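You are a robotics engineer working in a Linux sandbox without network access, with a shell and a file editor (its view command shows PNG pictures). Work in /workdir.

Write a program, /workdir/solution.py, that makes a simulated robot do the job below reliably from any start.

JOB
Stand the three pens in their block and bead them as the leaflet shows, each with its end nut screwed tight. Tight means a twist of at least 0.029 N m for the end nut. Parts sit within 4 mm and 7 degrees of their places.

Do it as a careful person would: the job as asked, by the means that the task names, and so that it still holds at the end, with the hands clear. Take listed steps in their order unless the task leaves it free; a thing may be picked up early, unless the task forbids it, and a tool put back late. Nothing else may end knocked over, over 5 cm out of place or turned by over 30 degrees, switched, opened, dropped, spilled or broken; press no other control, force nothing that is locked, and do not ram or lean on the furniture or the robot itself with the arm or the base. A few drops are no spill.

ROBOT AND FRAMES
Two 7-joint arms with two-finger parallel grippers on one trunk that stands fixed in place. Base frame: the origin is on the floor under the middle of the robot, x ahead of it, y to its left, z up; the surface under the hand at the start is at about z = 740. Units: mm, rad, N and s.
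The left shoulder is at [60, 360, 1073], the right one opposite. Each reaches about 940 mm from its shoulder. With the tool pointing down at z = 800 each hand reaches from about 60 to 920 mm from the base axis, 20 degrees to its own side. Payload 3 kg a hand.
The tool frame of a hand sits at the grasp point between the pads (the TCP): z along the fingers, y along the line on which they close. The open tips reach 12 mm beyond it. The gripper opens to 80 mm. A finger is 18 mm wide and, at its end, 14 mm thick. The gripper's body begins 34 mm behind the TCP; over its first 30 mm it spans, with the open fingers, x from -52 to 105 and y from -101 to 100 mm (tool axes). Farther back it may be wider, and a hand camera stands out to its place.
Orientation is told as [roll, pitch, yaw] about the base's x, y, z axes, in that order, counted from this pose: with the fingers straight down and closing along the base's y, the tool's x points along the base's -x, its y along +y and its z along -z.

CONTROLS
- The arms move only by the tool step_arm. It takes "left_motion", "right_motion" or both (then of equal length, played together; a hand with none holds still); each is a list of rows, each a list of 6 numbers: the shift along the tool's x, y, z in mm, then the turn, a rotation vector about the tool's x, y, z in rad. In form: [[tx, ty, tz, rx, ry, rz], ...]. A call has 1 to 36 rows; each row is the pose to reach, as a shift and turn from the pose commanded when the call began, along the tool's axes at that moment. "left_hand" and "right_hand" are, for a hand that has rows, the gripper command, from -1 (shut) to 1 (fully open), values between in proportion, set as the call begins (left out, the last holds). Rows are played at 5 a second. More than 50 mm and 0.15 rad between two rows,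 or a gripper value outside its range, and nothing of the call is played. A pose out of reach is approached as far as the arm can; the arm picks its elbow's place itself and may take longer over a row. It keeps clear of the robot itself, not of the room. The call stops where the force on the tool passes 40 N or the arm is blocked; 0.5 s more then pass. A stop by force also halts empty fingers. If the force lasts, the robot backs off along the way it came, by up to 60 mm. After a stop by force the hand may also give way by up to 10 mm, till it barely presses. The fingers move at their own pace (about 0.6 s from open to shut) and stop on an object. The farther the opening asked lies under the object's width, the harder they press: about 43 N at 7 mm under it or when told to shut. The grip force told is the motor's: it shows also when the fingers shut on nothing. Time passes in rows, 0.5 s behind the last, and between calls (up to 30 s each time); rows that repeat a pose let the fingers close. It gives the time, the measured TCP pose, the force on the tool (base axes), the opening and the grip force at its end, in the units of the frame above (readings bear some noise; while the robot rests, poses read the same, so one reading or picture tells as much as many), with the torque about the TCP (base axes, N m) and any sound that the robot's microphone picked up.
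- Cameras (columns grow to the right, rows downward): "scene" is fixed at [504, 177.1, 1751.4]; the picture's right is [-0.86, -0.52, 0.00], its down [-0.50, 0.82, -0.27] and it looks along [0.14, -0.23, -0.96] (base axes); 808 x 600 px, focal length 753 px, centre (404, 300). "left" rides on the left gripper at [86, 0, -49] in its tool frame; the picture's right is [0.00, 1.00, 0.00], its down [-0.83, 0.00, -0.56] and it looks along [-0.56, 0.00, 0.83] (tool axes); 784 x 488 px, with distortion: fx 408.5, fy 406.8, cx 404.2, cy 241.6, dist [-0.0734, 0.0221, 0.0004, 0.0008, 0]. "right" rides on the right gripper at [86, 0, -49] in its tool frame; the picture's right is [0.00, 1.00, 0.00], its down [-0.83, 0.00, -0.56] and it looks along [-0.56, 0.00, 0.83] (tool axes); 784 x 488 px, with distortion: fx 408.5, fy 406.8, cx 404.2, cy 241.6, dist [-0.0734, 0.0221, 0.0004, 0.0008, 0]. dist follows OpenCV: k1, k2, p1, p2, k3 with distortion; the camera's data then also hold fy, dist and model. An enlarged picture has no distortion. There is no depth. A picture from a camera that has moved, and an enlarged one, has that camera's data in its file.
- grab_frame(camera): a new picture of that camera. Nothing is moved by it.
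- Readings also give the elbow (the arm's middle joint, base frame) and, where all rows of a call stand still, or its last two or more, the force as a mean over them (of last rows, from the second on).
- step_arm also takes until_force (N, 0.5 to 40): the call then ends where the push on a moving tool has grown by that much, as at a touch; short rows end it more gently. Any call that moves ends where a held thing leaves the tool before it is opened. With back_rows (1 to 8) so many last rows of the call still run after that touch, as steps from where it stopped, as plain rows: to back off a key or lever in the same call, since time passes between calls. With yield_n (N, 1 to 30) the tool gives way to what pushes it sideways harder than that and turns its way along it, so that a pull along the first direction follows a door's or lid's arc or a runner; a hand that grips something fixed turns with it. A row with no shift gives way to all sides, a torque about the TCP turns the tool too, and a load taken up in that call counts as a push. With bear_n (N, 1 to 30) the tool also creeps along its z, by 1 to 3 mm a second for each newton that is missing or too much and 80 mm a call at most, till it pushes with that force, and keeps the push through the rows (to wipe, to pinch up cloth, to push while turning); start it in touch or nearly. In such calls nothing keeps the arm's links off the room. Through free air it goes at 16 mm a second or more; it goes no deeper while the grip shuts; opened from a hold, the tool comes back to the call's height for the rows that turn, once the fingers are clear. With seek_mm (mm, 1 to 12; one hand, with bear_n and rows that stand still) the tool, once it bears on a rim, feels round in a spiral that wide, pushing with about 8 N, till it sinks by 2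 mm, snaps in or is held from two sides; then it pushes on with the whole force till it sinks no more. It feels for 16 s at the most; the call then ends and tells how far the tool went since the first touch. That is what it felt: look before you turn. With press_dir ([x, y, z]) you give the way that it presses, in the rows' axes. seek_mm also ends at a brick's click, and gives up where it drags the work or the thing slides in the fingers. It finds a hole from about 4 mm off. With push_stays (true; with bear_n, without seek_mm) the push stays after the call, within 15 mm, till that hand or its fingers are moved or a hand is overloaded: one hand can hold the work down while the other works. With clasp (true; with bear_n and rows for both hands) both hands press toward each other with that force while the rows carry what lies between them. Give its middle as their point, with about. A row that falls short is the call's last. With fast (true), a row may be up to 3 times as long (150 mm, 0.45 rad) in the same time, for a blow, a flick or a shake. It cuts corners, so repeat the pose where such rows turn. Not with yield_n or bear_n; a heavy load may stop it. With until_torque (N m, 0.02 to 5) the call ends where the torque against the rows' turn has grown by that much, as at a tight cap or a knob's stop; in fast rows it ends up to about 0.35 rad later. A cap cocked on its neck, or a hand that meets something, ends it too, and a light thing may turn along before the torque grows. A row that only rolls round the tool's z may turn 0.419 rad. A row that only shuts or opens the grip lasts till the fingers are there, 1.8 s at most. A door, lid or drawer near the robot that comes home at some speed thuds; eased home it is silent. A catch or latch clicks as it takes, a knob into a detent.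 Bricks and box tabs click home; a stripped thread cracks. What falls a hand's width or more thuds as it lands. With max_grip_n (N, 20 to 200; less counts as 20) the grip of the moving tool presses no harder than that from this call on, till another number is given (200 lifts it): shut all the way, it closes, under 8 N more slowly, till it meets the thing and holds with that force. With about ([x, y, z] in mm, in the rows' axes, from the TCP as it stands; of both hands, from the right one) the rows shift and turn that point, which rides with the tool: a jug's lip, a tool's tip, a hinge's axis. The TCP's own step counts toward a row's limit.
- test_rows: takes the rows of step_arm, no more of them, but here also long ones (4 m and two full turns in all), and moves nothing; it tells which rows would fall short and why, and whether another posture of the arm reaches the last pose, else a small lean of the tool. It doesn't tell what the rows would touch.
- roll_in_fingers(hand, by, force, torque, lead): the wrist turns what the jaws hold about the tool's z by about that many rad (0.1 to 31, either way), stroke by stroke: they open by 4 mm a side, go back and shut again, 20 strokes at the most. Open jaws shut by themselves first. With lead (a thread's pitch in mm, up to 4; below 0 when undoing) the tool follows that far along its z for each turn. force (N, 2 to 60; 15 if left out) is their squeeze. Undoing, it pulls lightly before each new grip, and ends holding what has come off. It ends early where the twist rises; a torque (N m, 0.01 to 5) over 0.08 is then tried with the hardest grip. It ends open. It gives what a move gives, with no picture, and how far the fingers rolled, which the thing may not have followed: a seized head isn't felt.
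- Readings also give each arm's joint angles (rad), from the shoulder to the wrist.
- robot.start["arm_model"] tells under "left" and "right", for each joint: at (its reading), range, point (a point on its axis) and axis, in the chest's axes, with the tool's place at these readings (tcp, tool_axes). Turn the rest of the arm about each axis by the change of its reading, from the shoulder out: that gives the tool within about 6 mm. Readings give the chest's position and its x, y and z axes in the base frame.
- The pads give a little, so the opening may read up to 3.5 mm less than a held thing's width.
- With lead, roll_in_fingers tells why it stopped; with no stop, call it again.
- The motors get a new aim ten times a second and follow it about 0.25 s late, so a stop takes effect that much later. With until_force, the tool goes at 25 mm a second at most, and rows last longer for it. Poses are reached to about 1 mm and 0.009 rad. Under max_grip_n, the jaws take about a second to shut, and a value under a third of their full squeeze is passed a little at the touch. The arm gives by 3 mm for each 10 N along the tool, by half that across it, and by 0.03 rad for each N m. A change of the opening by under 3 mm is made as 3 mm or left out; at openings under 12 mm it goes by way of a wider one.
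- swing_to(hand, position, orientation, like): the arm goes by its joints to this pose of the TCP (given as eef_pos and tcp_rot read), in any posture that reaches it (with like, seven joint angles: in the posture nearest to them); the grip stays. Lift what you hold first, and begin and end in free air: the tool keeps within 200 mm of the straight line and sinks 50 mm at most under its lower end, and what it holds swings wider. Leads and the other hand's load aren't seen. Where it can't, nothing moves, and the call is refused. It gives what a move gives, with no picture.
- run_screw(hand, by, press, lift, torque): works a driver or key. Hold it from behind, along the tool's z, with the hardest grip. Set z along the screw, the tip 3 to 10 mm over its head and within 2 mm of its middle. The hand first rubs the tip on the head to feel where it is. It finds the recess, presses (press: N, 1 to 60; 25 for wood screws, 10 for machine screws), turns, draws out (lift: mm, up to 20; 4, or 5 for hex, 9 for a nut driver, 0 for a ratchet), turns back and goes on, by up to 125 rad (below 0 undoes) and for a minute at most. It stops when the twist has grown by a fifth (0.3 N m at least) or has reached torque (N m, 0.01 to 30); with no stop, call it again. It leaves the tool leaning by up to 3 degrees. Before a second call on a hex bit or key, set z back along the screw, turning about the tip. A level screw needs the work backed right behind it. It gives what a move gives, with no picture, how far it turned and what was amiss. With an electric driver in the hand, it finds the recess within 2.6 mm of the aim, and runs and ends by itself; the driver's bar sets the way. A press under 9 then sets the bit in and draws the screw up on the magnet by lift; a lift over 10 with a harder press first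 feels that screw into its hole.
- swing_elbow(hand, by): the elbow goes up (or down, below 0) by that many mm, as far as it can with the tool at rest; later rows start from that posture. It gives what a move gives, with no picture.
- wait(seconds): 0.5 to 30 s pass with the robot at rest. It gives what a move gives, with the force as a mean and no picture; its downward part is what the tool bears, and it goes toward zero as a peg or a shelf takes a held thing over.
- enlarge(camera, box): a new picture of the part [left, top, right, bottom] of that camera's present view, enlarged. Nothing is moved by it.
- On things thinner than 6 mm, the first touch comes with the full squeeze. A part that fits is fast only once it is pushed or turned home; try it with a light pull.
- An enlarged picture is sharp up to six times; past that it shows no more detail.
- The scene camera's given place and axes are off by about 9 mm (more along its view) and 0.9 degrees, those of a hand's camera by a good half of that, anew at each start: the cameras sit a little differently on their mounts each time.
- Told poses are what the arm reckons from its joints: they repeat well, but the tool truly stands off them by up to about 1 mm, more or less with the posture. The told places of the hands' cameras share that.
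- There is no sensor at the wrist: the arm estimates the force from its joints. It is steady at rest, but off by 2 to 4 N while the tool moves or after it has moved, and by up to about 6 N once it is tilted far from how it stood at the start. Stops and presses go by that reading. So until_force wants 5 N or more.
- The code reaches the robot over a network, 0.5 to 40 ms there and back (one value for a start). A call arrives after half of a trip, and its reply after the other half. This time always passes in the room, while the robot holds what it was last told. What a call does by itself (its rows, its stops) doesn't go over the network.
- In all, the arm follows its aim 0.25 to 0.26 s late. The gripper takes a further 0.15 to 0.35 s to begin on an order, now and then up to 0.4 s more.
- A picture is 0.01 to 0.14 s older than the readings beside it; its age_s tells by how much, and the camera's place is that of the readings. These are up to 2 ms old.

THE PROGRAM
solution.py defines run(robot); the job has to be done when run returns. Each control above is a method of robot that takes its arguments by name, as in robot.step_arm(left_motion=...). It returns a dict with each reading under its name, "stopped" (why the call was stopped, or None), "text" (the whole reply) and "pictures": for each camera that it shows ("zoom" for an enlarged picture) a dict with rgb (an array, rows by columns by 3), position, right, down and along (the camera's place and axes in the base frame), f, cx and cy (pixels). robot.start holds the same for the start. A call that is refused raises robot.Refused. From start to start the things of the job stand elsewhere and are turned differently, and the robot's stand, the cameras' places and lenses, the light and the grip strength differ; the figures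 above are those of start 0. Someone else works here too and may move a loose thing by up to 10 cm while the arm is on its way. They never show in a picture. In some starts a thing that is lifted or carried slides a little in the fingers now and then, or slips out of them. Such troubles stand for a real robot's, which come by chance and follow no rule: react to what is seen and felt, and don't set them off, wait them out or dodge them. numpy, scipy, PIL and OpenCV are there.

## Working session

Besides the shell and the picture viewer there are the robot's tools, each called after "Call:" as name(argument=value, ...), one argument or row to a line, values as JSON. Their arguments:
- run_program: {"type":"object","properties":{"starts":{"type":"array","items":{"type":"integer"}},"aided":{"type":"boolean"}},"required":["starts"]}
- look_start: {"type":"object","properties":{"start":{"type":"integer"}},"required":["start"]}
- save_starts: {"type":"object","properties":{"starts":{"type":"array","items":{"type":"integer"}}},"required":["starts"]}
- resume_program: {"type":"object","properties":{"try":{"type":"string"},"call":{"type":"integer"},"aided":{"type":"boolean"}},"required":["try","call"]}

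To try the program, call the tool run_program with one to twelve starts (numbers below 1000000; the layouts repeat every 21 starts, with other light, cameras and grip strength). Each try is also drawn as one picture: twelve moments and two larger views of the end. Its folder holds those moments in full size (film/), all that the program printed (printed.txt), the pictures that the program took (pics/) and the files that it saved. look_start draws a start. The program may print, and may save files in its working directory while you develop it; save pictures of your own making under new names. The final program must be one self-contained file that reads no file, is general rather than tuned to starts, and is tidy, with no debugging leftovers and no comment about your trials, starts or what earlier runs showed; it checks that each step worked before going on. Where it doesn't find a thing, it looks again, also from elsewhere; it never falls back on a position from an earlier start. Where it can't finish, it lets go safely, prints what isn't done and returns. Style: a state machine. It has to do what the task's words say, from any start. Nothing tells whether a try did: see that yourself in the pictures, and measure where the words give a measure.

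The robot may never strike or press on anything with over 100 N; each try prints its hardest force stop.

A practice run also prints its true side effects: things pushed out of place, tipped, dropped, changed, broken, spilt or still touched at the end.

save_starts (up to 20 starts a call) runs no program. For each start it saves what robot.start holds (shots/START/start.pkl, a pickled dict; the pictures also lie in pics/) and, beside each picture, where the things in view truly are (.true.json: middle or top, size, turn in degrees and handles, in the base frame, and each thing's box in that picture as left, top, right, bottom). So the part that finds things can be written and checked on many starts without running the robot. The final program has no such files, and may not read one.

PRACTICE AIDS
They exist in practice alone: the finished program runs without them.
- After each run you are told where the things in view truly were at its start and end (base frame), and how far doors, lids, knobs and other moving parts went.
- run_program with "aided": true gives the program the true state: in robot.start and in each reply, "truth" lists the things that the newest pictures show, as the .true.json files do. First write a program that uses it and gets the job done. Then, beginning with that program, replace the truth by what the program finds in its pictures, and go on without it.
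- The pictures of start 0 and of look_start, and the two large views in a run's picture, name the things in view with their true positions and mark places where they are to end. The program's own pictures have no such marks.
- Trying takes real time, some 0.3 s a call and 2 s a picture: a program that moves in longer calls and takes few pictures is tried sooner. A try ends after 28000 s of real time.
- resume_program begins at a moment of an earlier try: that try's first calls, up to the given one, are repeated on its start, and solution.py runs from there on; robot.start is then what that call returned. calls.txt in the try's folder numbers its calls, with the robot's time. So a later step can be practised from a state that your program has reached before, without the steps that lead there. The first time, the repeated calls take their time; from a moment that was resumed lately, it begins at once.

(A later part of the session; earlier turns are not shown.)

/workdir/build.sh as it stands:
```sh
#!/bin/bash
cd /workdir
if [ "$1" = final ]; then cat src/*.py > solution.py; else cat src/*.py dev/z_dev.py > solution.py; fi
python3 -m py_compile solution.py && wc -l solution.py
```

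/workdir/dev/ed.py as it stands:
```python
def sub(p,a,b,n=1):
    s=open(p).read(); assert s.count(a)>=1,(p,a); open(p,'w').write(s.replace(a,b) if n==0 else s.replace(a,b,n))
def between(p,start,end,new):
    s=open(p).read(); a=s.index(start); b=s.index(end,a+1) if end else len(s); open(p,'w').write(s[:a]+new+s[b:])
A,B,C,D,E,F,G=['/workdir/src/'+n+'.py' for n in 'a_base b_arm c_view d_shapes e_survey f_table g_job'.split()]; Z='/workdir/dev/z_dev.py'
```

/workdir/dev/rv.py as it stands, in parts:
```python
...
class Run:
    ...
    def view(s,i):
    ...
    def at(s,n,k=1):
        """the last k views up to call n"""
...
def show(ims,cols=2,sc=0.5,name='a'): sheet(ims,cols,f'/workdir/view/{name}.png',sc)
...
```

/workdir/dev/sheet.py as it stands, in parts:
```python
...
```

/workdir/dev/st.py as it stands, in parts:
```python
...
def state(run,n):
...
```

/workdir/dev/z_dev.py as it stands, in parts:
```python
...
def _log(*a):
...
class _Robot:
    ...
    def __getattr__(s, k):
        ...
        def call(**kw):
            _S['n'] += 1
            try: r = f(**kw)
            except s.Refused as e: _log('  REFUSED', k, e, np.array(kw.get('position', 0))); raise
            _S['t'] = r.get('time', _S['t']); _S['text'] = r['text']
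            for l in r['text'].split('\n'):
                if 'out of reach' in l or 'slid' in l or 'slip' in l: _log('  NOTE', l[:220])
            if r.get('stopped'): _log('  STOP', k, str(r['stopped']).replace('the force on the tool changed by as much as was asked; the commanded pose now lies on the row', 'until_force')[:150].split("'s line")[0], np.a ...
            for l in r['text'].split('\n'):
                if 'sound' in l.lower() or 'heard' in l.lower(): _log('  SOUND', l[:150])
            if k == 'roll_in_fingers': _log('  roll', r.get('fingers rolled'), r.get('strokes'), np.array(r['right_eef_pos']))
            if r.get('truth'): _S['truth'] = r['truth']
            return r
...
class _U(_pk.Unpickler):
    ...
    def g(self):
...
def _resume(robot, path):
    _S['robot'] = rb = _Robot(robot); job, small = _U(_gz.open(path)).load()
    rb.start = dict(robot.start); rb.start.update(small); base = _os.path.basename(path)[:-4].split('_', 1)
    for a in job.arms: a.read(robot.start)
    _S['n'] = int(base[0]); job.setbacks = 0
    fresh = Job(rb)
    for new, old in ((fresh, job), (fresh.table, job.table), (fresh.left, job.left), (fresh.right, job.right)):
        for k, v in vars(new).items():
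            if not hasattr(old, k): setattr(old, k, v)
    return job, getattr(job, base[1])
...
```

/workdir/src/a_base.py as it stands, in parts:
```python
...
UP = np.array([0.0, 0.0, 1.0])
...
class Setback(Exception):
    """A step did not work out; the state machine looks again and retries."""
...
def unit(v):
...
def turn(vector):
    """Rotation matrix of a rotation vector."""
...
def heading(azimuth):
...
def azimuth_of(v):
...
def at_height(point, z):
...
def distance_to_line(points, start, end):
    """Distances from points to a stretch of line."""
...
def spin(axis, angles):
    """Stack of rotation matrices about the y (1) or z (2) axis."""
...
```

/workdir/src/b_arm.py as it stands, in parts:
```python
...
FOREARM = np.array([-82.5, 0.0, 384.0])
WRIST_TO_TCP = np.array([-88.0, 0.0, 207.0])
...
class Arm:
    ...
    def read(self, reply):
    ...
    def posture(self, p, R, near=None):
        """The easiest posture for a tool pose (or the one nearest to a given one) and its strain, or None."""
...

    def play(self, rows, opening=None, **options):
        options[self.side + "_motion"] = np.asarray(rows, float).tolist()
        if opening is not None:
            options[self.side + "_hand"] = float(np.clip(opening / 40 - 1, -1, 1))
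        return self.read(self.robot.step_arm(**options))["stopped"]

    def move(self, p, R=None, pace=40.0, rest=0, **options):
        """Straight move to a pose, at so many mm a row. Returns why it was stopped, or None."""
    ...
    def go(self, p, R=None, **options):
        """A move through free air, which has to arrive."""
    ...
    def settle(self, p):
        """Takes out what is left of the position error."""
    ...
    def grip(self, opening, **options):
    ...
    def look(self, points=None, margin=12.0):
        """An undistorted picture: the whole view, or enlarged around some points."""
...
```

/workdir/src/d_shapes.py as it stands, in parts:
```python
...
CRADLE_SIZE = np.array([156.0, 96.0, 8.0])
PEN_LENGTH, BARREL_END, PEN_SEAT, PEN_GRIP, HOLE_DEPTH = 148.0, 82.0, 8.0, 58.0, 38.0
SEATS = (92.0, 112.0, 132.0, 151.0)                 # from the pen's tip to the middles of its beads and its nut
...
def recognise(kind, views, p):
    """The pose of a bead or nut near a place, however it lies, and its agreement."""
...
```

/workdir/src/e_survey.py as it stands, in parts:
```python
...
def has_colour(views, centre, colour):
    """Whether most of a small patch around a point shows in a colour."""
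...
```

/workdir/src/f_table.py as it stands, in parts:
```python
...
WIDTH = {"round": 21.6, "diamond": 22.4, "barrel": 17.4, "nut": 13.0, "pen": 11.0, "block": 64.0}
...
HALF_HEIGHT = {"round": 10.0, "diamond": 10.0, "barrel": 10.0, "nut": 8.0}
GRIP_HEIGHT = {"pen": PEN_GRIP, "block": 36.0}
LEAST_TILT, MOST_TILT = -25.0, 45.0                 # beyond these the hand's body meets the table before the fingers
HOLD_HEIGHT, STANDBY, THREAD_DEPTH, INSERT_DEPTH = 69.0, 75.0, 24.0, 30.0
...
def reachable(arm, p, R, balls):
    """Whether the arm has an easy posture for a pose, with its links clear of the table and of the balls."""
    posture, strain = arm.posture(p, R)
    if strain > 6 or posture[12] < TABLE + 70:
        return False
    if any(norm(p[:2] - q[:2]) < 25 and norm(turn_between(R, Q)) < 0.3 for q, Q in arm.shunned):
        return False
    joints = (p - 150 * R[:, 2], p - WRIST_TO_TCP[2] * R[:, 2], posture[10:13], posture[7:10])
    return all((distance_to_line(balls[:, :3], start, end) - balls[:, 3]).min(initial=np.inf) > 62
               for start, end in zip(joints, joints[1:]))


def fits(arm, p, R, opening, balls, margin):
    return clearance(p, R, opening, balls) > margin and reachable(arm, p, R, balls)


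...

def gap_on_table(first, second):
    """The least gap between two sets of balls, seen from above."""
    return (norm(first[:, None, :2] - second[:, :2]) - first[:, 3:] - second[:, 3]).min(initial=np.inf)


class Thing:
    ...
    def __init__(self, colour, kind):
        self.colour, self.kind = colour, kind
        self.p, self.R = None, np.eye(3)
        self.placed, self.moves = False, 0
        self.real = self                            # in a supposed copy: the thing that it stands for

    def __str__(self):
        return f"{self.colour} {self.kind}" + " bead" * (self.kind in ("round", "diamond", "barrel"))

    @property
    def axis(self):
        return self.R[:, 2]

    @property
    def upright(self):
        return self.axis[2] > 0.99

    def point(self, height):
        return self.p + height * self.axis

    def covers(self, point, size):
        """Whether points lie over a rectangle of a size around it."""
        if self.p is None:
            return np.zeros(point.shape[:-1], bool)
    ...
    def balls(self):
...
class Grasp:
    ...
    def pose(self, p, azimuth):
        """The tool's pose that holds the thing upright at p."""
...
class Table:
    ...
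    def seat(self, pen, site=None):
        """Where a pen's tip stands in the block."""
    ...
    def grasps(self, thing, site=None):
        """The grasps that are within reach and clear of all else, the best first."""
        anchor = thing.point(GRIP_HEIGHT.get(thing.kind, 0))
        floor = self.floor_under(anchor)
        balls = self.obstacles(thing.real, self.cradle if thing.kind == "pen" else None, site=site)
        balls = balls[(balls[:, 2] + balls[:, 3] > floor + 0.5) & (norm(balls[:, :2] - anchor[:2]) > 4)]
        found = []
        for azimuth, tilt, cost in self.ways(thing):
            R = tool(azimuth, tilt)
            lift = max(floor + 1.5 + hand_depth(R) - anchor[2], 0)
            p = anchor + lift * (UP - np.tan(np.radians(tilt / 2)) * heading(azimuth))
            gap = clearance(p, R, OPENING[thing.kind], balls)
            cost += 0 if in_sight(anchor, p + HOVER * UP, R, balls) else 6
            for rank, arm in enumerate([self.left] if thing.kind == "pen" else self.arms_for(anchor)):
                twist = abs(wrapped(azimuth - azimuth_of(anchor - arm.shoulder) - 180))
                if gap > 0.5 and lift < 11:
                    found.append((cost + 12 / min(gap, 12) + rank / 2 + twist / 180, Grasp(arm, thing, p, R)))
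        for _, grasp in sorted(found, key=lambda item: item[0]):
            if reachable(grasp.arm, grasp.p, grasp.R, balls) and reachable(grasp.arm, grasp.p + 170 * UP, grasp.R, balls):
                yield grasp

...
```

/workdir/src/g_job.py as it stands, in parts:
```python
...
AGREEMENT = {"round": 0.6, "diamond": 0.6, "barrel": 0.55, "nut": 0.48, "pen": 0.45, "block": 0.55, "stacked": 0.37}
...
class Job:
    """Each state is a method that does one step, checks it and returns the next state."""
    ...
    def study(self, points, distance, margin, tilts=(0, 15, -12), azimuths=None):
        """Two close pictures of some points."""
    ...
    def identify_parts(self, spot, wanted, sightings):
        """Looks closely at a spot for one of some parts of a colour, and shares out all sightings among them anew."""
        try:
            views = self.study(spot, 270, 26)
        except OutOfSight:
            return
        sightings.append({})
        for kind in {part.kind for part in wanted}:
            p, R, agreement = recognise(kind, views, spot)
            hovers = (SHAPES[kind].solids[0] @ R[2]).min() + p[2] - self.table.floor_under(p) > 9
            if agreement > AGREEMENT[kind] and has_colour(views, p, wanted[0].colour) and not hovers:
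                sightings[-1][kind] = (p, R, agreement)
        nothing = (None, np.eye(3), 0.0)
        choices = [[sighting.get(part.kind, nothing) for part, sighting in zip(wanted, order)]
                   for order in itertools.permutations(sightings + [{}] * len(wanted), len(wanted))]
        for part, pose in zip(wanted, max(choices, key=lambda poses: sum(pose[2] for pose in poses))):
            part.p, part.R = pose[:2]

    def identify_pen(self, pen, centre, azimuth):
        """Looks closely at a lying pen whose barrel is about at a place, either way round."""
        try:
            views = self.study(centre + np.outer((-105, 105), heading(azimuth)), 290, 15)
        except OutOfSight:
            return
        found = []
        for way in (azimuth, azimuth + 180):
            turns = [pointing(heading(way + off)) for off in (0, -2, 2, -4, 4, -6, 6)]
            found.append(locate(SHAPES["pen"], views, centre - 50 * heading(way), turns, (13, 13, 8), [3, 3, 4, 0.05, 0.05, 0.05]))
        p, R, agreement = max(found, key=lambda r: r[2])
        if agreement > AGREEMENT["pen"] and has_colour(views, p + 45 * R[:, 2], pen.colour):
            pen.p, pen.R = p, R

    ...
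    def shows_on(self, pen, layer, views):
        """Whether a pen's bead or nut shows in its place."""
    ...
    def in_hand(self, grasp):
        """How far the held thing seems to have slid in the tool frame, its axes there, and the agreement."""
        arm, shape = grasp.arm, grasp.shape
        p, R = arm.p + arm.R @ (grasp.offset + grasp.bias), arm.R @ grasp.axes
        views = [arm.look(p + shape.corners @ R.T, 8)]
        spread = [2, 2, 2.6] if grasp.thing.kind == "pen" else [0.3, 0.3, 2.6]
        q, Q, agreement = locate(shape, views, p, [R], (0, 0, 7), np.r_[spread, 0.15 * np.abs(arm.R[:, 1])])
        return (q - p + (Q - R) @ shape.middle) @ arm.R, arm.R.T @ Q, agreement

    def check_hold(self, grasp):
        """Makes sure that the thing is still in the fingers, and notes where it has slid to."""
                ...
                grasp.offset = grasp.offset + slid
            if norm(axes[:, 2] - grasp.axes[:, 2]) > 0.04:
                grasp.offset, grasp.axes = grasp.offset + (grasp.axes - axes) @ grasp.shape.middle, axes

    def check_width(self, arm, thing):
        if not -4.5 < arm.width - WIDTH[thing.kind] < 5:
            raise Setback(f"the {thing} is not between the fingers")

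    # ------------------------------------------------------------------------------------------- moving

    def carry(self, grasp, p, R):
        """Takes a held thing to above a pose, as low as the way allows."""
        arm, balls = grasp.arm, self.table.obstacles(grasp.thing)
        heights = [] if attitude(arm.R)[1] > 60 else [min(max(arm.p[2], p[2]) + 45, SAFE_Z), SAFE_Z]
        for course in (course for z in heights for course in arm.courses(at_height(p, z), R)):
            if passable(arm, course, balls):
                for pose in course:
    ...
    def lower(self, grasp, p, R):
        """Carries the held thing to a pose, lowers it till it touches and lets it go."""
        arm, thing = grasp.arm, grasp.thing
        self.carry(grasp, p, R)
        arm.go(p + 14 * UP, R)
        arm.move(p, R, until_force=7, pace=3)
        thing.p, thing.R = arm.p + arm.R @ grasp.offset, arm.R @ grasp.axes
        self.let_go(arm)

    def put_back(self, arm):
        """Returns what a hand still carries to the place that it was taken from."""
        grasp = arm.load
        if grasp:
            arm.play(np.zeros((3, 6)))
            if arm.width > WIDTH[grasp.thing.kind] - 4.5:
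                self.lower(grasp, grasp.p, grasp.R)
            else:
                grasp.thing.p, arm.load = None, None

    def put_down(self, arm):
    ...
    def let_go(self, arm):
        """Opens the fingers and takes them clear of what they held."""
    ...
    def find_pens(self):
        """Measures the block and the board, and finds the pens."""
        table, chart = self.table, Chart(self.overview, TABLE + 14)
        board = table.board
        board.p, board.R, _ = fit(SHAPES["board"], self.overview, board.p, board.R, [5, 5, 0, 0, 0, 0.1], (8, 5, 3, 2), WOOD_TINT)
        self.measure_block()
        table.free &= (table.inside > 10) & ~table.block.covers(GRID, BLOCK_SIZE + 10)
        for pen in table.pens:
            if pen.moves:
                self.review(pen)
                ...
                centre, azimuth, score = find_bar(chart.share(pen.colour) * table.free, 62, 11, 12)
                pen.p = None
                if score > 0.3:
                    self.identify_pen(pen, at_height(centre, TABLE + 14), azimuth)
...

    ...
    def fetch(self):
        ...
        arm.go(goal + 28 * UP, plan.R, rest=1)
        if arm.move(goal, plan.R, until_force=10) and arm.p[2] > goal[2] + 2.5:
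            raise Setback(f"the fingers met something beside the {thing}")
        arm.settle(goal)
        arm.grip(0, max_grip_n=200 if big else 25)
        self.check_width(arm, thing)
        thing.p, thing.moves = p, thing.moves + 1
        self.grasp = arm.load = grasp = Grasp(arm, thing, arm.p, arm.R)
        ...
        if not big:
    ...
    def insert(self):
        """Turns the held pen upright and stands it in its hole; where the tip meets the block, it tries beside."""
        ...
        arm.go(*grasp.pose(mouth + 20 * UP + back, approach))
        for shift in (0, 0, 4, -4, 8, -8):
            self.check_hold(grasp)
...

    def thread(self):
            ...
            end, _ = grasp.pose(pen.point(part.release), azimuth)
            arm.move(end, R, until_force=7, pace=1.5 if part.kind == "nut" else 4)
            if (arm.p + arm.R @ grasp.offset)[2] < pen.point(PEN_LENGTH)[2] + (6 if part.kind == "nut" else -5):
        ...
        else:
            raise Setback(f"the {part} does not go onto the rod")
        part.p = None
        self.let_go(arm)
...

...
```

```bash
cd /workdir && for s in 13 2; do echo == $s; grep -A26 "\] insert teal" runs/027_start$s/dev_log.txt | head -27 | cut -c1-200 | sed 's/step_arm stopped in//'; done
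```

```text
== 13
[396 560s] insert teal pen left [682.5  88.3 762.3] [-18.7  -6.1] off [-57.1   0.7   8.1]
[403 570s]   fit 2 [ 672.3 -103.3  740.1] moved [0.1 0.9 0.3] az -82.2 share 0.68 
[403 570s]   locate 2 [ 672.3 -103.3  763.3] moved [0.1 0.9 0.3] axis [ -0.  -0. 100.] agree 0.83 | pen block err [0.3 0.7 0.3] tilt 0
[405 572s]   locate 1 [ 612.4 -111.5  897.4] moved [-0.   0.2 -0. ] axis [  0.1  -0.4 100. ] agree 0.73 | teal pen err [-0.6 -0.5 18.4] tilt 0
[410 578s]   STOP  row 8 (left hand): until_force [ 669.7 -103.7  828.8]
[412 579s]   locate 1 [ 672.3 -102.7  896.6] moved [-1.1 -0.6  0.1] axis [  1.7   0.6 100. ] agree 0.69 | teal pen err [-0.7 -0.7 17.6] tilt 1
[418 586s]   STOP  row 8 (left hand): until_force [ 670.1 -103.4  828.6]
[420 588s]   locate 1 [ 672.9 -103.4  897.3] moved [-1.2 -0.3  0.1] axis [  2.    0.1 100. ] agree 0.70 | teal pen err [-0.1 -0.4 18.3] tilt 1
[424 592s]   STOP  row 8 (left hand): until_force [ 673.9 -103.1  828.3]
[426 594s]   locate 1 [ 679.4 -103.   898. ] moved [-6.9 -0.2  1.1] axis [10.8  0.  99.4] agree 0.76 | teal pen err [ 1.4 -1.  18. ] tilt 6
[430 599s]   STOP  row 8 (left hand): until_force [ 667.9 -103.9  828. ]
[432 600s]   locate 1 [ 668.2 -104.6  897.4] moved [ 1.9  0.2 -0.2] axis [ -1.8  -1.2 100. ] agree 0.75 | teal pen err [-0.8 -0.6 18.4] tilt 1
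[437 605s]   STOP  row 4 (left hand): until_force [ 679.9 -102.5  843.4]
[439 607s]   locate 1 [ 681.1 -102.6  897.5] moved [-0.5  0.1  0.5] axis [  1.1  -1.  100. ] agree 0.76 | teal pen err [-0.9 -0.6 18.5] tilt 0
[444 612s]   STOP  row 4 (left hand): until_force [ 663.6 -105.1  842.9]
[445 613s] SETBACK the teal pen does not go into its hole
[445 613s] recover 
[452 625s]   STOP  row 5 (left hand): until_force [682.7  88.9 764.9]
[458 636s] survey 
[475 656s] find_fixtures 
[475 656s] find_pens 
[475 656s]   fit 6 [ 794.5 -283.3  740. ] moved [-1.5  0.7 -0. ] az 84.8 share 0.81 
[481 669s]   fit 2 [ 672.8 -104.   739.5] moved [ 1.8  1.  -0.5] az -82.3 share 0.64 
[481 669s]   locate 2 [ 672.8 -104.   762.7] moved [-1.2 -2.  -0.5] axis [ -0.   0. 100.] agree 0.91 | pen block err [ 0.8  0.  -0.3] tilt 0
[485 672s]   locate 2 [662.9 -34.2 841.5] moved [-0.6  0.4  0.5] axis [  0.1  -0.1 100. ] agree 0.83 | pink pen err [-0.1 -0.2 19.5] tilt 0
[485 672s]   locate 2 [668.2 -38.5 842.2] moved [ 5.1 -4.   2.3] axis [ -0.4   0.3 100. ] agree 0.01 | pink pen err [ 5.2 -4.5 20.2] tilt 0
[485 672s]   locate 2 [666.6 -38.7 863.8] moved [ 3.5 -4.4  3.8] axis [ -0.4   0.3 100. ] agree 0.10 | pink pen err [ 3.6 -4.7 41.8] tilt 0
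== 2
[406 542s] insert teal pen left [705.7 299.6 763. ] [  4.6 -12. ] off [-57.5  -0.3  15.6]
[413 552s]   fit 2 [683.   38.1 740.1] moved [-0.3 -0.3 -0. ] az -81.7 share 0.88 
[413 552s]   locate 2 [683.   38.1 763.3] moved [-0.3 -0.3 -0. ] axis [ -0.   0. 100.] agree 0.88 | pen block err [-1.   0.1  0.3] tilt 0
[415 553s]   locate 1 [623.9  29.9 896.5] moved [-0.7 -0.1 -1.2] axis [  0.8   0.3 100. ] agree 0.76 | teal pen err [-1.1 -0.1 17.5] tilt 0
[420 558s]   STOP  row 8 (left hand): until_force [680.5  37.  830.9]
[422 560s]   locate 1 [684.3  37.9 897.5] moved [-2.1 -0.5  0.3] axis [  3.1   0.2 100. ] agree 0.72 | teal pen err [ 0.3 -0.1 17.5] tilt 2
[427 566s]   STOP  row 8 (left hand): until_force [680.9  37.6 830.3]
[429 568s]   locate 1 [683.5  38.2 896.9] moved [-2.  -0.5  0.4] axis [ 3.2  1.1 99.9] agree 0.72 | teal pen err [-0.5  0.2 16.9] tilt 2
[433 572s]   STOP  row 8 (left hand): until_force [683.9  38.1 830. ]
[435 574s]   locate 1 [689.5  39.3 898.1] moved [-0.8 -0.8  0.9] axis [ 3.7  1.  99.9] agree 0.63 | teal pen err [ 0.5  0.3 17.1] tilt 6
[440 579s]   STOP  row 5 (left hand): until_force [673.7  36.2 844.6]
[442 580s]   locate 1 [680.   37.7 898.6] moved [ 4.8 -0.3  1.3] axis [-4.8  0.6 99.9] agree 0.60 | teal pen err [ 0.   0.7 16.6] tilt 10
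[447 585s]   STOP  row 5 (left hand): until_force [684.   38.3 841.8]
[449 586s]   locate 1 [691.5  40.7 898. ] moved [3.5 0.2 0.9] axis [-3.7  1.2 99.9] agree 0.44 | teal pen err [ 0.5  0.7 17. ] tilt 16
[454 591s]   STOP  row 5 (left hand): until_force [666.9  36.3 840.9]
[455 592s] SETBACK the teal pen does not go into its hole
[455 592s] recover 
[463 605s]   STOP  row 5 (left hand): until_force [705.3 298.9 766.6]
[469 617s] survey 
[485 634s] find_fixtures 
[485 634s] find_pens 
[485 634s]   fit 6 [ 756.4 -215.2  740. ] moved [-1.6  0.8  0. ] az -87.7 share 0.79 
[489 643s]   fit 2 [684.   38.1 740.2] moved [-1.   0.1  0.2] az -81.7 share 0.70 
[489 643s]   locate 2 [684.   38.1 763.4] moved [-4.   0.1  0.2] axis [ -0.  -0. 100.] agree 0.91 | pen block err [0.  0.1 0.4] tilt 0
[493 646s]   locate 2 [672.4 107.1 842.3] moved [-2.2 -0.4  0.6] axis [  0.6   0.1 100. ] agree 0.83 | pink pen err [-0.6 -0.9 20.3] tilt 0
[493 646s]   locate 2 [672.  103.1 837.7] moved [-1.4 -4.2 -3.1] axis [ -1.1  -0.2 100. ] agree 0.00 | pink pen err [-1.  -4.9 15.7] tilt 0
[493 646s]   locate 2 [674.3 103.2 859.1] moved [ 1.2 -4.1 -1.7] axis [ -1.1  -0.2 100. ] agree 0.09 | pink pen err [ 1.3 -4.8 37.1] tilt 0
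```

```bash
cd /workdir && for s in 16 3; do echo == $s; grep -B16 "SETBACK the rod of" runs/027_start$s/dev_log.txt | cut -c1-200 | sed 's/step_arm stopped in//'; done
```

```text
== 16
[605 730s]   locate 1 [ 729.1 -221.7  757.1] moved [-0.2 -1.9  0. ] axis [  0.  -0. 100.] agree 0.85 | end nut err [-0.9 -0.7  1.1] tilt 0
[612 737s]   locate 1 [ 729.1 -222.1  756.9] moved [-0.   0.  -0.2] axis [ 3.8 -0.1 99.9] agree 0.88 | end nut err [-0.9 -1.1  0.9] tilt 0
[614 738s]   locate 1 [ 729.2 -222.   801. ] moved [-0.  0.  0.] axis [ 4.2 -0.1 99.9] agree 0.80 | end nut err [-0.8 -1.   1. ] tilt 0
[614 738s] thread steel nut right [ 729.8 -221.9  761.8] [195.    0.1] off [0.7 0.  4.7]
[620 744s]   locate 2 [611.6  47.7 882.9] moved [ 6.  -3.6 -0.5] axis [-4.4  2.7 99.9] agree 0.87 | green round bead err [-0.4 -0.3  2.9] tilt 0
[621 744s]   locate 1 [586.6  86.2 932.6] moved [-0.  -0.  -0.1] axis [  0.1  -0.4 100. ] agree 0.77 | end nut err [-1.4 -0.8  0.6] tilt 3
[629 752s]   locate 1 [609.1  45.9 900.5] moved [-1.9 -2.2  1.6] axis [ -0.4   0.4 100. ] agree 0.83 | end nut err [ 0.1 -0.1 -0.5] tilt 1
[629 752s] choose 
[629 752s] fetch steel nut right [ 779.3 -267.6  761.5] [180.   0.] off [0.  0.  4.7]
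[633 757s]   locate 1 [ 779.3 -268.6  756.9] moved [ 0. -1.  0.] axis [  0.  -0. 100.] agree 0.88 | end nut err [-1.7 -0.6  0.9] tilt 0
[639 763s]   locate 1 [ 779.3 -268.1  756.4] moved [-0.   0.  -0.5] axis [  3.1  -0.  100. ] agree 0.87 | end nut err [-1.7 -0.1  0.4] tilt 0
[641 764s]   locate 1 [ 779.5 -268.2  801.2] moved [-0.   0.  -0.1] axis [  2.3  -0.  100. ] agree 0.79 | end nut err [-1.5 -0.2  0.2] tilt 0
[641 764s] thread steel nut right [ 778.9 -268.1  761.9] [180.    0.2] off [-0.4  0.   5.1]
[646 770s]   locate 2 [606.3 113.7 881.6] moved [ 4.5  2.7 -1.8] axis [-0.1 -4.4 99.9] agree 0.81 | pink diamond bead err [ 1.3 -0.3  1.6] tilt 3
[647 770s]   locate 1 [575.  154.5 931. ] moved [-0.  0.  0.] axis [  1.9   0.4 100. ] agree 0.87 | end nut err [-1.  -0.5 -0. ] tilt 0
[659 781s]   locate 2 [596.4 121.6 883.8] moved [-7.8 13.   0.6] axis [ 1.7 -6.2 99.8] agree 0.08 | orange round bead err [  9.4 -18.4  14.8] tilt 16
[659 781s] SETBACK the rod of the black pen is not where it was
== 3
[725 951s]   locate 1 [ 689.6 -148.   758.5] moved [1.5 0.1 0. ] axis [ -0.  -0. 100.] agree 0.88 | pink diamond bead err [ 0.6 -0.   0.5] tilt 0
[731 957s]   locate 1 [ 689.6 -148.8  757.9] moved [ 0.  -0.1 -0.6] axis [ -0.4  -0.  100. ] agree 0.83 | pink diamond bead err [ 0.6  0.2 -0.1] tilt 0
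[733 959s]   locate 1 [ 689.6 -149.   802.1] moved [ 0.1 -0.   0. ] axis [ -0.2  -0.  100. ] agree 0.84 | pink diamond bead err [ 0.6 -0.   0.1] tilt 0
[733 959s] thread pink diamond bead right [ 689.7 -148.7  761.7] [0.3 0.1] off [-0.1  0.   3.2]
[740 968s]   locate 2 [599.2 -34.6 872.5] moved [-3.6  0.2 -0.8] axis [  1.8  -0.3 100. ] agree 0.81 | purple barrel bead err [ 0.2  0.4 12.5] tilt 0
[741 968s]   locate 1 [582.7   7.3 934. ] moved [ 0.  0. -0.] axis [ -0.3  -0.4 100. ] agree 0.81 | pink diamond bead err [-1.3  0.3  0. ] tilt 0
[749 977s]   locate 1 [599.8 -34.3 880.5] moved [0.1 0.3 1. ] axis [ -1.   -0.3 100. ] agree 0.78 | pink diamond bead err [-1.2 -0.3  0.5] tilt 0
[749 977s] choose 
[749 977s] fetch steel nut right [733.4 -96.7 761.5] [270.   0.] off [0. 0. 4.]
[754 985s]   locate 1 [734.4 -97.2 757.5] moved [ 1.1 -0.5 -0. ] axis [  0.  -0. 100.] agree 0.75 | end nut err [-0.6 -1.2  1.5] tilt 0
[761 992s]   locate 1 [733.6 -97.3 756.5] moved [ 0. -0. -1.] axis [-0.   7.8 99.7] agree 0.87 | end nut err [-0.4 -1.3  0.5] tilt 0
[763 994s]   locate 1 [733.4 -98.4 801.2] moved [ 0.  -0.  -0.1] axis [  0.   0. 100.] agree 0.86 | end nut err [-0.6 -1.4  0.2] tilt 0
[763 994s] thread steel nut right [733.6 -96.8 761.1] [-90.    0.4] off [0.4 0.  3.6]
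[769 1000s]   locate 2 [ 599.  -174.9  882.8] moved [ 3.8  3.6 -0.4] axis [-3.  -3.  99.9] agree 0.73 | yellow round bead err [-1.   0.1  2.8] tilt 0
[770 1000s]   locate 1 [ 588.8 -130.3  931.4] moved [-0. -0.  0.] axis [ 5.4  0.5 99.9] agree 0.85 | end nut err [-1.2 -0.3  0.4] tilt 0
[781 1011s]   locate 2 [ 603.1 -173.7  882.2] moved [ 3.6 -7.4 -1. ] axis [ 0.1  6.  99.8] agree 0.12 | white round bead err [ 10.1 -26.7  11.2] tilt 16
[781 1011s] SETBACK the rod of the pink pen is not where it was
```

```bash
cd /workdir && cat > /tmp/t.py <<'EOF'
import sys; sys.path.insert(0,'dev')
from st import *
def frames(a,q,R):
    r6=R@spin(2,np.array([a.sign*q[6]]))[0]; r5=r6@spin(1,np.array([-q[5]]))[0]; return r5
for run,n in (('025_start11',912),('025_start16',1338)):
    J=state(run,n); g=J.grasp; a=g.arm
    q,s=a.posture(g.p+4*UP,g.R); r5=frames(a,q,g.R); w=q[10:13]
    print(a.side,'wrist',w,'elbow',q[7:10],'axis',r5[:,2])
    for pen in J.table.pens:
        top=J.table.seat(pen)+148*UP
        print('  pen top in link5',(top-w)@r5,'line',distance_to_line(top,w,q[7:10]).round())
EOF
python3 /tmp/t.py; grep -B6 "left the tool" runs/027_start13/dev_log.txt | head -9 | cut -c1-200; for s in 3 14 20; do grep -B4 -m2 "not between" runs/027_start$s/dev_log.txt | cut -c1-200; done; grep -B5 -m1 "not sit well" runs/027_start10/dev_log.txt | cut -c1-200
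```

```text
912_fetch.pkl
right wrist [688.13 -95.34 943.34] elbow [ 363.45 -244.1  1106.79] axis [ 0.72  0.36 -0.6 ]
  pen top in link5 [ 18.61 192.73  60.52] line 203.0
  pen top in link5 [ 30.42 126.03  42.89] line 137.0
  pen top in link5 [42.24 59.32 25.27] line 77.0
1338_fetch.pkl
left wrist [675.16  71.48 945.47] elbow [ 351.14  217.56 1112.61] axis [ 0.73 -0.32 -0.61]
  pen top in link5 [  30.91 -108.87   19.38] line 115.0
  pen top in link5 [ 60.16 -52.23  -9.54] line 77.0
  pen top in link5 [ 89.41   4.41 -38.46] line 80.0
[242 339s] choose 
[242 339s] fetch green round bead right [ 872.  -147.8  756.1] [13.7 24. ] off [-1.3 -0.   6. ]
[247 351s]   locate 1 [ 873.2 -147.7  750.1] moved [ 0.  -0.2  0. ] axis [-22.8  93.2  28.4] agree 0.94 | green round bead err [ 0.2 -0.7  0.1] tilt 107
[253 357s]   locate 1 [ 873.1 -147.2  750.2] moved [ 0.1 -0.   0.1] axis [-22.4  93.1  28.7] agree 0.83 | green round bead err [ 0.1 -0.2  0.2] tilt 106
[255 358s]   locate 1 [ 873.1 -147.8  794.6] moved [-0.1  0.  -0.2] axis [-23.   93.1  28.5] agree 0.98 | green round bead err [ 0.1  0.2 -0.4] tilt 107
[255 358s] set_down green round bead right [ 872.  -147.4  756.7] [13.6 23.5] off [-1.6  0.   6.5]
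[259 365s]   STOP step_arm stopped in row 1 (right hand): the held thing left the tool; the commanded pose is now the measured one [ 766.8 -204.4  846.5]
[259 365s]   SOUND heard: thud
[259 365s] SETBACK the right arm did not get to [ 717. -232.  846.]: stopped in row 1 (right hand): the held thing left the tool; the commanded pose is now the measured one
[179 242s]   cpu 27
[179 242s] choose 
[179 242s] fetch steel nut right [ 761.9 -248.4  753.5] [-82.   0.] off [0.  0.  7.2]
[185 254s]   locate 1 [ 762.2 -249.   746.3] moved [ 0.3 -0.6  0. ] axis [99.  13.8  0. ] agree 0.78 | end nut err [0.2 0.  0.3] tilt 90
[189 259s] SETBACK the steel nut is not between the fingers
[528 690s] find_parts 
[528 690s] choose 
[528 690s] fetch pink pen left [802.4 253.8 763.1] [ 24.1 -11.9] off [-56.4   0.   15.2]
[534 703s]   locate 1 [818.1 260.7 760.1] moved [1.8 0.7 0.1] axis [91.3 40.8  0.1] agree 0.82 | pink pen err [7.1 1.7 1.1] tilt 90
[538 708s] SETBACK the pink pen is not between the fingers
--
[580 761s] find_parts 
[580 761s] choose 
[580 761s] fetch pink pen left [803.4 254.1 763.1] [ 24.1 -12.1] off [-56.4  -0.   15.5]
[586 774s]   locate 1 [818.8 260.7 759.6] moved [1.6 0.4 0. ] axis [91.3 40.8 -0.1] agree 0.83 | pink pen err [7.8 1.7 0.6] tilt 90
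[591 780s] SETBACK the pink pen is not between the fingers
[644 833s] find_parts 
[644 833s] choose 
[644 833s] fetch teal pen left [821.8 261.2 762.5] [ 0.5 -6.6] off [-57.5  -0.    8.4]
[650 847s]   locate 1 [838.9 261.7 759.9] moved [1.7 0.3 0. ] axis [100.    0.9  -1. ] agree 0.86 | teal pen err [0.9 0.7 0.9] tilt 90
[656 854s] SETBACK the teal pen is not between the fingers
[191 253s] choose 
[191 253s] fetch white round bead right [ 607.6 -182.8  753.5] [224.7   0. ] off [0.  0.  2.9]
[197 263s]   locate 1 [ 607.6 -183.2  750.6] moved [-0.1 -0.4  0. ] axis [70.7 69.9 10.8] agree 0.82 | white round bead err [-0.4 -1.2  0.6] tilt 40
[203 269s]   locate 1 [ 607.3 -182.9  750.3] moved [ 0.  -0.  -0.3] axis [70.9 70.2  6.9] agree 0.45 | white round bead err [-0.7 -0.9  0.3] tilt 40
[205 271s]   locate 1 [ 607.3 -182.7  795.9] moved [-0.   0.  -0.4] axis [70.3 69.5 14.9] agree 0.43 | white round bead err [-0.7 -0.7 -0.1] tilt 40
[205 271s] SETBACK the white round bead does not sit well in the fingers
```

```bash
cd /workdir && grep -n "white round" runs/027_start10/dev_log.txt | grep -v "locate 2" | head -24 | cut -c1-175; python3 - <<'EOF'
import sys,re; sys.path.insert(0,'dev')
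from rv import *
r=Run('027_start10'); log=open(r.d+'/dev_log.txt').read()
n=int(re.search(r'\[(\d+) \d+s\]   recognise round .*white round',log)[1])
ims=[v.rgb for v in r.at(n,2)+r.at(197)+r.at(205)]
r=Run('027_start14'); ims+=[v.rgb for v in r.at(534)]
log=open(r.d+'/dev_log.txt').read(); n=int(re.search(r'\[(\d+) \d+s\]   locate 2 .*teal pen err',log)[1]); ims+=[r.at(n)[0].rgb]
show(ims,3,0.55)
EOF
```

```text
33:[160 218s]   recognise round [ 607.6 -182.8  750.6] moved [ 1.6 -0.8 -2.4] axis [70.7 69.9 10.8] agree 0.85 | white round bead err [-0.4 -0.8  0.6] tilt 40
35:[160 218s]   recognise diamond [ 607.3 -182.4  751.3] moved [ 1.3 -0.4 -1.7] axis [ 63.6 -21.1  74.2] agree 0.65 | white round bead err [-0.7 -0.4  1.3] tilt 40
48:[191 253s] fetch white round bead right [ 607.6 -182.8  753.5] [224.7   0. ] off [0.  0.  2.9]
49:[197 263s]   locate 1 [ 607.6 -183.2  750.6] moved [-0.1 -0.4  0. ] axis [70.7 69.9 10.8] agree 0.82 | white round bead err [-0.4 -1.2  0.6] tilt 40
50:[203 269s]   locate 1 [ 607.3 -182.9  750.3] moved [ 0.  -0.  -0.3] axis [70.9 70.2  6.9] agree 0.45 | white round bead err [-0.7 -0.9  0.3] tilt 40
51:[205 271s]   locate 1 [ 607.3 -182.7  795.9] moved [-0.   0.  -0.4] axis [70.3 69.5 14.9] agree 0.43 | white round bead err [-0.7 -0.7 -0.1] tilt 40
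52:[205 271s] SETBACK the white round bead does not sit well in the fingers
68:[244 321s] fetch white round bead right [ 606.6 -183.1  753.5] [224.6   0. ] off [0.  0.  2.8]
69:[249 332s]   locate 1 [ 606.3 -183.   750.7] moved [-0.3  0.1  0. ] axis [70.8 69.8 11. ] agree 0.81 | white round bead err [-0.7 -1.   0.7] tilt 40
70:[255 338s]   locate 1 [ 606.6 -183.3  751.1] moved [0.  0.  0.3] axis [70.6 69.5 13.6] agree 0.44 | white round bead err [-0.4 -1.3  0.1] tilt 40
71:[257 339s]   locate 1 [ 605.8 -182.8  795.7] moved [ 0.1 -0.1  0.3] axis [70.4 69.7 13.7] agree 0.40 | white round bead err [-1.2 -0.8 -0.3] tilt 40
72:[257 339s] SETBACK the white round bead does not sit well in the fingers
88:[296 389s] fetch white round bead right [ 606.6 -183.4  753.5] [224.6   0. ] off [0.  0.  3.3]
89:[301 399s]   locate 1 [ 607.1 -182.9  750.3] moved [0.5 0.5 0.1] axis [70.8 69.8 11. ] agree 0.82 | white round bead err [-0.9 -0.9  0.3] tilt 40
90:[306 404s]   locate 1 [ 607.3 -183.2  750.6] moved [ 0.  -0.   0.3] axis [70.2 69.3 16.4] agree 0.48 | white round bead err [-0.7 -1.2  0.6] tilt 40
91:[308 406s]   locate 1 [ 606.9 -183.1  795.6] moved [ 0.1 -0.   0.2] axis [69.9 69.  18.5] agree 0.46 | white round bead err [-0.1 -1.1 -0.4] tilt 40
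92:[308 406s] set_down white round bead right [ 607.6 -182.9  753.5] [224.6   0. ] off [ 0.4 -0.   3.2]
94:[318 416s]   recognise round [ 604.9 -180.   750.8] moved [-0.4  0.1 -0.2] axis [81.1 56.5 15. ] agree 0.85 | white round bead err [-1.1 -1.   0.8] tilt 40
96:[318 416s] fetch white round bead right [ 605.4 -179.6  755.4] [ 34.8 -15. ] off [ 0.6 -0.   4.7]
97:[323 428s]   locate 1 [ 606.4 -179.2  750.7] moved [ 1.5  0.7 -0. ] axis [81.1 56.5 15. ] agree 0.68 | white round bead err [ 0.4 -0.2  0.7] tilt 40
98:[329 434s]   locate 1 [ 606.3 -179.   750.5] moved [-0.   0.  -0.2] axis [81.7 56.7 10.6] agree 0.48 | white round bead err [1.3 0.  0.5] tilt 40
99:[331 435s]   locate 1 [ 605.7 -179.   795.4] moved [-0.  -0.  -0.2] axis [81.3 56.2 15.1] agree 0.50 | white round bead err [0.7 0.  0.4] tilt 40
100:[331 435s] set_down white round bead right [ 606.7 -178.7  755.3] [ 35.1 -15.1] off [0.7 0.  4.5]
102:[347 460s]   recognise round [ 608.1 -175.4  750.4] moved [ 1.4  1.1 -3.1] axis [ 41.  -48.9  77. ] agree 0.89 | white round bead err [-0.9 -0.4  0.4] tilt 39
```

View /workdir/view/a.png

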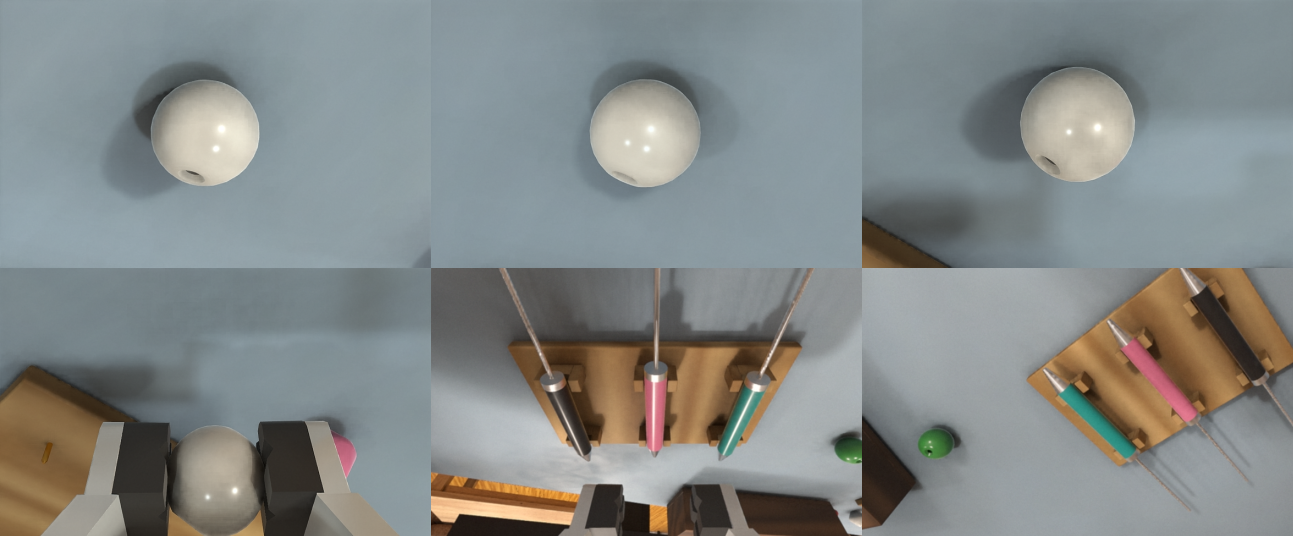

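```bash
cd /workdir && cat > /tmp/e4.py <<'EOF'
import sys; sys.path.insert(0,'dev')
from ed import *
D='src/d_shapes.py'; B='src/b_arm.py'
sub(D, "}\nLEANS", "}\nLEANS")
# link model
sub(B, """    def play(self, rows""", """    def links(self, p, R, posture):
        \"\"\"The middle lines of the arm's thick parts, from the hand's flange to the elbow.\"\"\"
        axes = R @ turn([0, 0, self.sign * posture[6]]) @ turn([0, -posture[5], 0])
        wrist, along, bulge = posture[10:13], axes[:, 2], -self.sign * 75 * axes[:, 1]
        flange = p - WRIST_TO_TCP[2] * R[:, 2]
        return [(p - 150 * R[:, 2], flange), (flange, wrist), (wrist, wrist - FOREARM[2] * along),
                (wrist, wrist + bulge), (wrist + bulge, wrist - 250 * along)]

    def play(self, rows""")
between(F, "    joints = (p - 150 * R[:, 2]", "\n\ndef fits(", """    return all((distance_to_line(balls[:, :3], start, end) - balls[:, 3]).min(initial=np.inf) > 64
               for start, end in arm.links(p, R, posture))
""")
# varied grips after a fumble
sub(F, """GRIP_HEIGHT = {"pen": PEN_GRIP, "block": 36.0}""", """GRIP_HEIGHTS = {"pen": (57.0, 49.0, 65.0), "block": (36.0,)}            # tried in turn where a grip fails""")
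sub(D, "PEN_LENGTH, BARREL_END, PEN_SEAT, PEN_GRIP, HOLE_DEPTH = 148.0, 82.0, 8.0, 58.0, 38.0", "PEN_LENGTH, BARREL_END, PEN_SEAT, HOLE_DEPTH = 148.0, 82.0, 8.0, 38.0")
sub(F, "        self.placed, self.moves = False, 0\n", "        self.placed, self.moves, self.fumbles = False, 0, 0\n")
sub(F, "        anchor = thing.point(GRIP_HEIGHT.get(thing.kind, 0))\n", "        heights = GRIP_HEIGHTS.get(thing.kind, (0,))\n        anchor = thing.point(heights[thing.fumbles % len(heights)])\n")
sub(G, """        if arm.move(goal, plan.R, until_force=10) and arm.p[2] > goal[2] + 2.5:
            raise Setback(f"the fingers met something beside the {thing}")
        arm.settle(goal)
        arm.grip(0, max_grip_n=200 if big else 25)
        self.check_width(arm, thing)
""", """        hindered = arm.move(goal, plan.R, until_force=10) and arm.p[2] > goal[2] + 2.5
        if not hindered:
            arm.settle(goal)
            arm.grip(0, max_grip_n=25 if isinstance(thing, Part) else 200)
        if hindered or not arm.holds(thing):
            thing.fumbles += 1
            arm.shunned += [(plan.p, plan.R)] * isinstance(thing, Part)
            raise Setback(f"the fingers did not get hold of the {thing}")
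""".replace("not arm.holds(thing)", "not holds(arm, thing)"))
between(G, "    def check_width(", "    # ------------------------------------------------------------------------------------------- moving", """    def check_width(self, arm, thing):
        if not holds(arm, thing):
            raise Setback(f"the {thing} is not between the fingers")

""")
sub(F, "def gap_on_table(", """def holds(arm, thing):
    \"\"\"Whether the shut fingers are as far apart as a thing is wide.\"\"\"
    return -4.5 < arm.width - WIDTH[thing.kind] < 5


def gap_on_table(""")
sub(G, """            if arm.width > WIDTH[grasp.thing.kind] - 4.5:
                self.lower(grasp, grasp.p, grasp.R)
            else:
                grasp.thing.p, arm.load = None, None
""", """            if holds(arm, grasp.thing):
                R = grasp.R if isinstance(grasp.thing, Part) else grasp.thing.R @ grasp.axes.T
                self.lower(grasp, grasp.thing.p - R @ grasp.offset, R)
            else:
                grasp.thing.p, arm.load = None, None
""")
# insertion
between(G, "        for shift in (0, 0, 4, -4, 8, -8):", "        pen.p = None\n        self.let_go(arm)", '''        for shift in (0, 0, 5, -5):
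            self.check_hold(grasp)
            arm.go(*grasp.pose(mouth + 20 * UP, approach))
            p, R = grasp.pose(mouth + 4 * UP + shift * heading(approach), approach)
            arm.go(p, R)
            arm.settle(p)
            arm.move(p - (4 + INSERT_DEPTH) * UP, R, until_force=8, pace=4)
            if 6 < mouth[2] - grasp.place[2] < INSERT_DEPTH - 5:        # the barrel's shoulder rests on the rim
                arm.play(np.zeros((3, 6)), bear_n=9, seek_mm=3, press_dir=(-UP @ arm.R).tolist())
            if mouth[2] - grasp.place[2] > INSERT_DEPTH - 6:
                break
            arm.go(at_height(arm.p, p[2] + 16), pace=8, rest=1)
        else:
            raise Setback(f"the {pen} does not go into its hole")
''')
sub(F, """    @property
    def upright_tilt(self):""", """    @property
    def place(self):
        \"\"\"Where the held thing is now.\"\"\"
        return self.arm.p + self.arm.R @ self.offset

    @property
    def upright_tilt(self):""")
sub(G, "thing.p, thing.R = arm.p + arm.R @ grasp.offset, arm.R @ grasp.axes", "thing.p, thing.R = grasp.place, arm.R @ grasp.axes")
sub(G, "p, R = arm.p + arm.R @ (grasp.offset + grasp.bias), arm.R @ grasp.axes", "p, R = grasp.place + arm.R @ grasp.bias, arm.R @ grasp.axes")
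# threading
between(G, "            arm.move(end, R, until_force=7, pace=1.5", "        else:\n            raise Setback(f\"the {part} does not go onto", '''            stopped = arm.move(end, R, until_force=7, pace=1.5 if part.kind == "nut" else 4)
            if not stopped or grasp.place[2] - pen.point(PEN_LENGTH)[2] < (7 if part.kind == "nut" else -5):
                break
            lowest = arm.p
            arm.go(lowest + 12 * UP, rest=1)
            if layer and not self.shows_on(pen, layer - 1, [arm.look(pen.point(SEATS[layer - 1]), 22)]):
                arm.go(lowest + UP, pace=3)         # the pen came along, so the part is on its rod after all
                break
            arm.go(p + 15 * UP)
''')
# round beads
sub(G, """            if agreement > AGREEMENT[kind] and has_colour(views, p, wanted[0].colour) and not hovers:
                sightings[-1][kind] = (p, R, agreement)
""", """            if agreement > AGREEMENT[kind] and has_colour(views, p, wanted[0].colour) and not hovers:
                sightings[-1][kind] = (self.find_hole(views, p, R) if kind == "round" else (p, R)) + (agreement,)
""")
sub(G, """    def identify_pen(self""", """    def find_hole(self, views, p, R):
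        \"\"\"The pose of a round bead, which is looked at from other sides till its hole is in plain view.\"\"\"
        for turned in (0, 90, 45):
            if max(abs(unit(view.eye - p) @ R[:, 2]) for view in views) > 0.55:
                break
            try:
                sides = azimuth_of(R[:, 2]) + turned + np.r_[0, 30, -30, 180, 150, -150]
                views = self.study(p, 230, 22, azimuths=list(sides))
            except OutOfSight:
                continue
            p, R, _ = recognise("round", views, p)
        return p, R

    def identify_pen(self""")
sub(Z, "            if k == 'roll_in_fingers'", "            if 'seek_mm' in kw: _log('  seek', [l for l in r['text'].split('\\n') if not l.startswith(('left_', 'right_', 'chest', 'time'))], np.array(r['left_eef_pos']))\n            if kw.get('max_grip_n'): _log('  grip', r[('left' if 'left_motion' in kw else 'right') + '_gripper_width']) if kw['max_grip_n'] > 20 else 0\n            if k == 'roll_in_fingers'")
sub(Z, "    fresh = Job(rb)\n", "    fresh = Job(rb)\n    for t in [job.table.block] + job.table.pens + job.table.parts: vars(t).setdefault('fumbles', 0)\n")
EOF
python3 /tmp/e4.py && sed -i 's/^LEANS = /\nLEANS = /' src/d_shapes.py && ./build.sh && ls runs/027_start13/states | sort -n | sed -n 8,22p | tr '\n' ' ' && echo /workdir/runs/027_start13/states/396_insert.pkl > dev/resume.txt && timeout 500 python3 dev/plan_test.py 2 11 16 17 2>&1 | cut -c1-260
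```

```text
1761 solution.py
242_choose.pkl 242_fetch.pkl 255_set_down.pkl 259_recover.pkl 265_survey.pkl 299_survey.pkl 341_choose.pkl 341_fetch.pkl 356_insert.pkl 384_choose.pkl 384_fetch.pkl 396_insert.pkl 445_recover.pkl 458_survey.pkl 501_choose.pkl 2 mv green ro r t-12>-12 r0 mv steel nu r t45>-25 r20 BLOCK->[684.  38.]/8 mv yellow r r t24>24 r0 l-12 l-12 l-12 r r r r r24 r-12 r r r r r r 31s
11 BLOCK->[648.  26.]/8 l-6 l-12 l r r r r-12 r24 r l12 r24 r r r r 19s
16 BLOCK->[612.  50.]/-0 l-6 l-12 l r r r-12 l12 r-12 l l-12 r-12 r r r r 20s
17 mv red diam l t-12>-12 r0 mv green ro l t0>0 r0 mv steel nu r t0>0 r90 mv steel nu r t-25>45 r20 BLOCK->[672.  50.]/8 l l-6 l r r-12 r r l l l l-12 r r r r 28s
```

Call:
resume_program(
  try="runs/027_start13",
  call=396,
  aided=true,
)

```text
start 13: the program ran to its end; ended at 1250 s after 492 calls; force stops 0; side effects: none; picture: runs/028_start13/film.png
truly, at the start (base frame, mm): pen block middle [752.0, -101.0, 763.0], turned 7.0 degrees; pink pen middle [713.0, 132.0, 759.0], turned -108.0 degrees; white round bead middle [778.0, -462.0, 750.0], turned 108.0 degrees; red diamond bead middle [827.0, 0.0, 750.0], turned 162.0 degrees; yellow round bead middle [594.0, -167.0, 750.0], turned 98.0 degrees; teal pen middle [697.0, 84.0, 759.0], turned -108.0 degrees; blue barrel bead middle [575.0, -348.0, 750.0], turned -149.0 degrees; white diamond bead middle [663.0, -15.0, 750.0], turned 26.0 degrees; green round bead middle [873.0, -147.0, 750.0], turned -41.0 degrees; black pen middle [728.0, 180.0, 759.0], turned -108.0 degrees; orange round bead middle [647.0, -400.0, 750.0], turned -51.0 degrees; purple barrel bead middle [577.0, -110.0, 750.0], turned -130.0 degrees; pink diamond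 bead middle [729.0, -314.0, 758.0], turned -72.0 degrees; end nut middle [792.0, -306.0, 756.0], turned -95.0 degrees; end nut middle [797.0, -258.0, 756.0], turned -95.0 degrees; end nut middle [838.0, -358.0, 756.0], turned -95.0 degrees
truly, at the end (base frame, mm): pen block middle [676.0, -99.0, 763.0], turned -83.0 degrees; pink pen middle [667.0, -30.0, 822.0], turned -95.0 degrees; white round bead middle [666.0, -29.0, 840.0], turned 151.0 degrees; red diamond bead middle [667.0, -29.0, 860.0], turned 98.0 degrees; yellow round bead middle [666.0, -29.0, 880.0], turned -10.0 degrees; teal pen middle [676.0, -99.0, 822.0], turned -72.0 degrees; blue barrel bead middle [676.0, -98.0, 840.0], turned -125.0 degrees; white diamond bead middle [676.0, -99.0, 860.0], turned 21.0 degrees; green round bead middle [792.0, -243.0, 758.0], turned 80.0 degrees; black pen middle [685.0, -168.0, 822.0], turned -71.0 degrees; orange round bead middle [684.0, -168.0, 840.0], turned -36.0 degrees; purple barrel bead middle [684.0, -168.0, 860.0], turned -134.0 degrees; pink diamond bead middle [729.0, -314.0, 758.0], turned -72.0 degrees; end nut middle [792.0, -306.0, 756.0], turned -95.0 degrees; end nut middle [797.0, -259.0, 756.0], turned -95.0 degrees; end nut middle [838.0, -358.0, 756.0], turned -95.0 degrees
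The teal pen stands.
The black pen stands.
The white round bead is on the pink pen.
The blue barrel bead is on the teal pen.
The orange round bead is on the black pen.
The red diamond bead is on the pink pen.
The white diamond bead is on the teal pen.
Setback in fetch: the purple barrel bead is not where it was
The purple barrel bead is on the black pen.
Setback in fetch: the yellow round bead is not where it was
The yellow round bead is on the pink pen.
Setback in choose: there is no way to take hold of the next thing
Setback in choose: there is no way to take hold of the next thing
Setback in choose: there is no way to take hold of the next thing
Setback in choose: there is no way to take hold of the next thing
Not done: the pink pen lacks its steel nut; the teal pen lacks its green round bead, steel nut; the black pen lacks its pink diamond bead, steel nut
```

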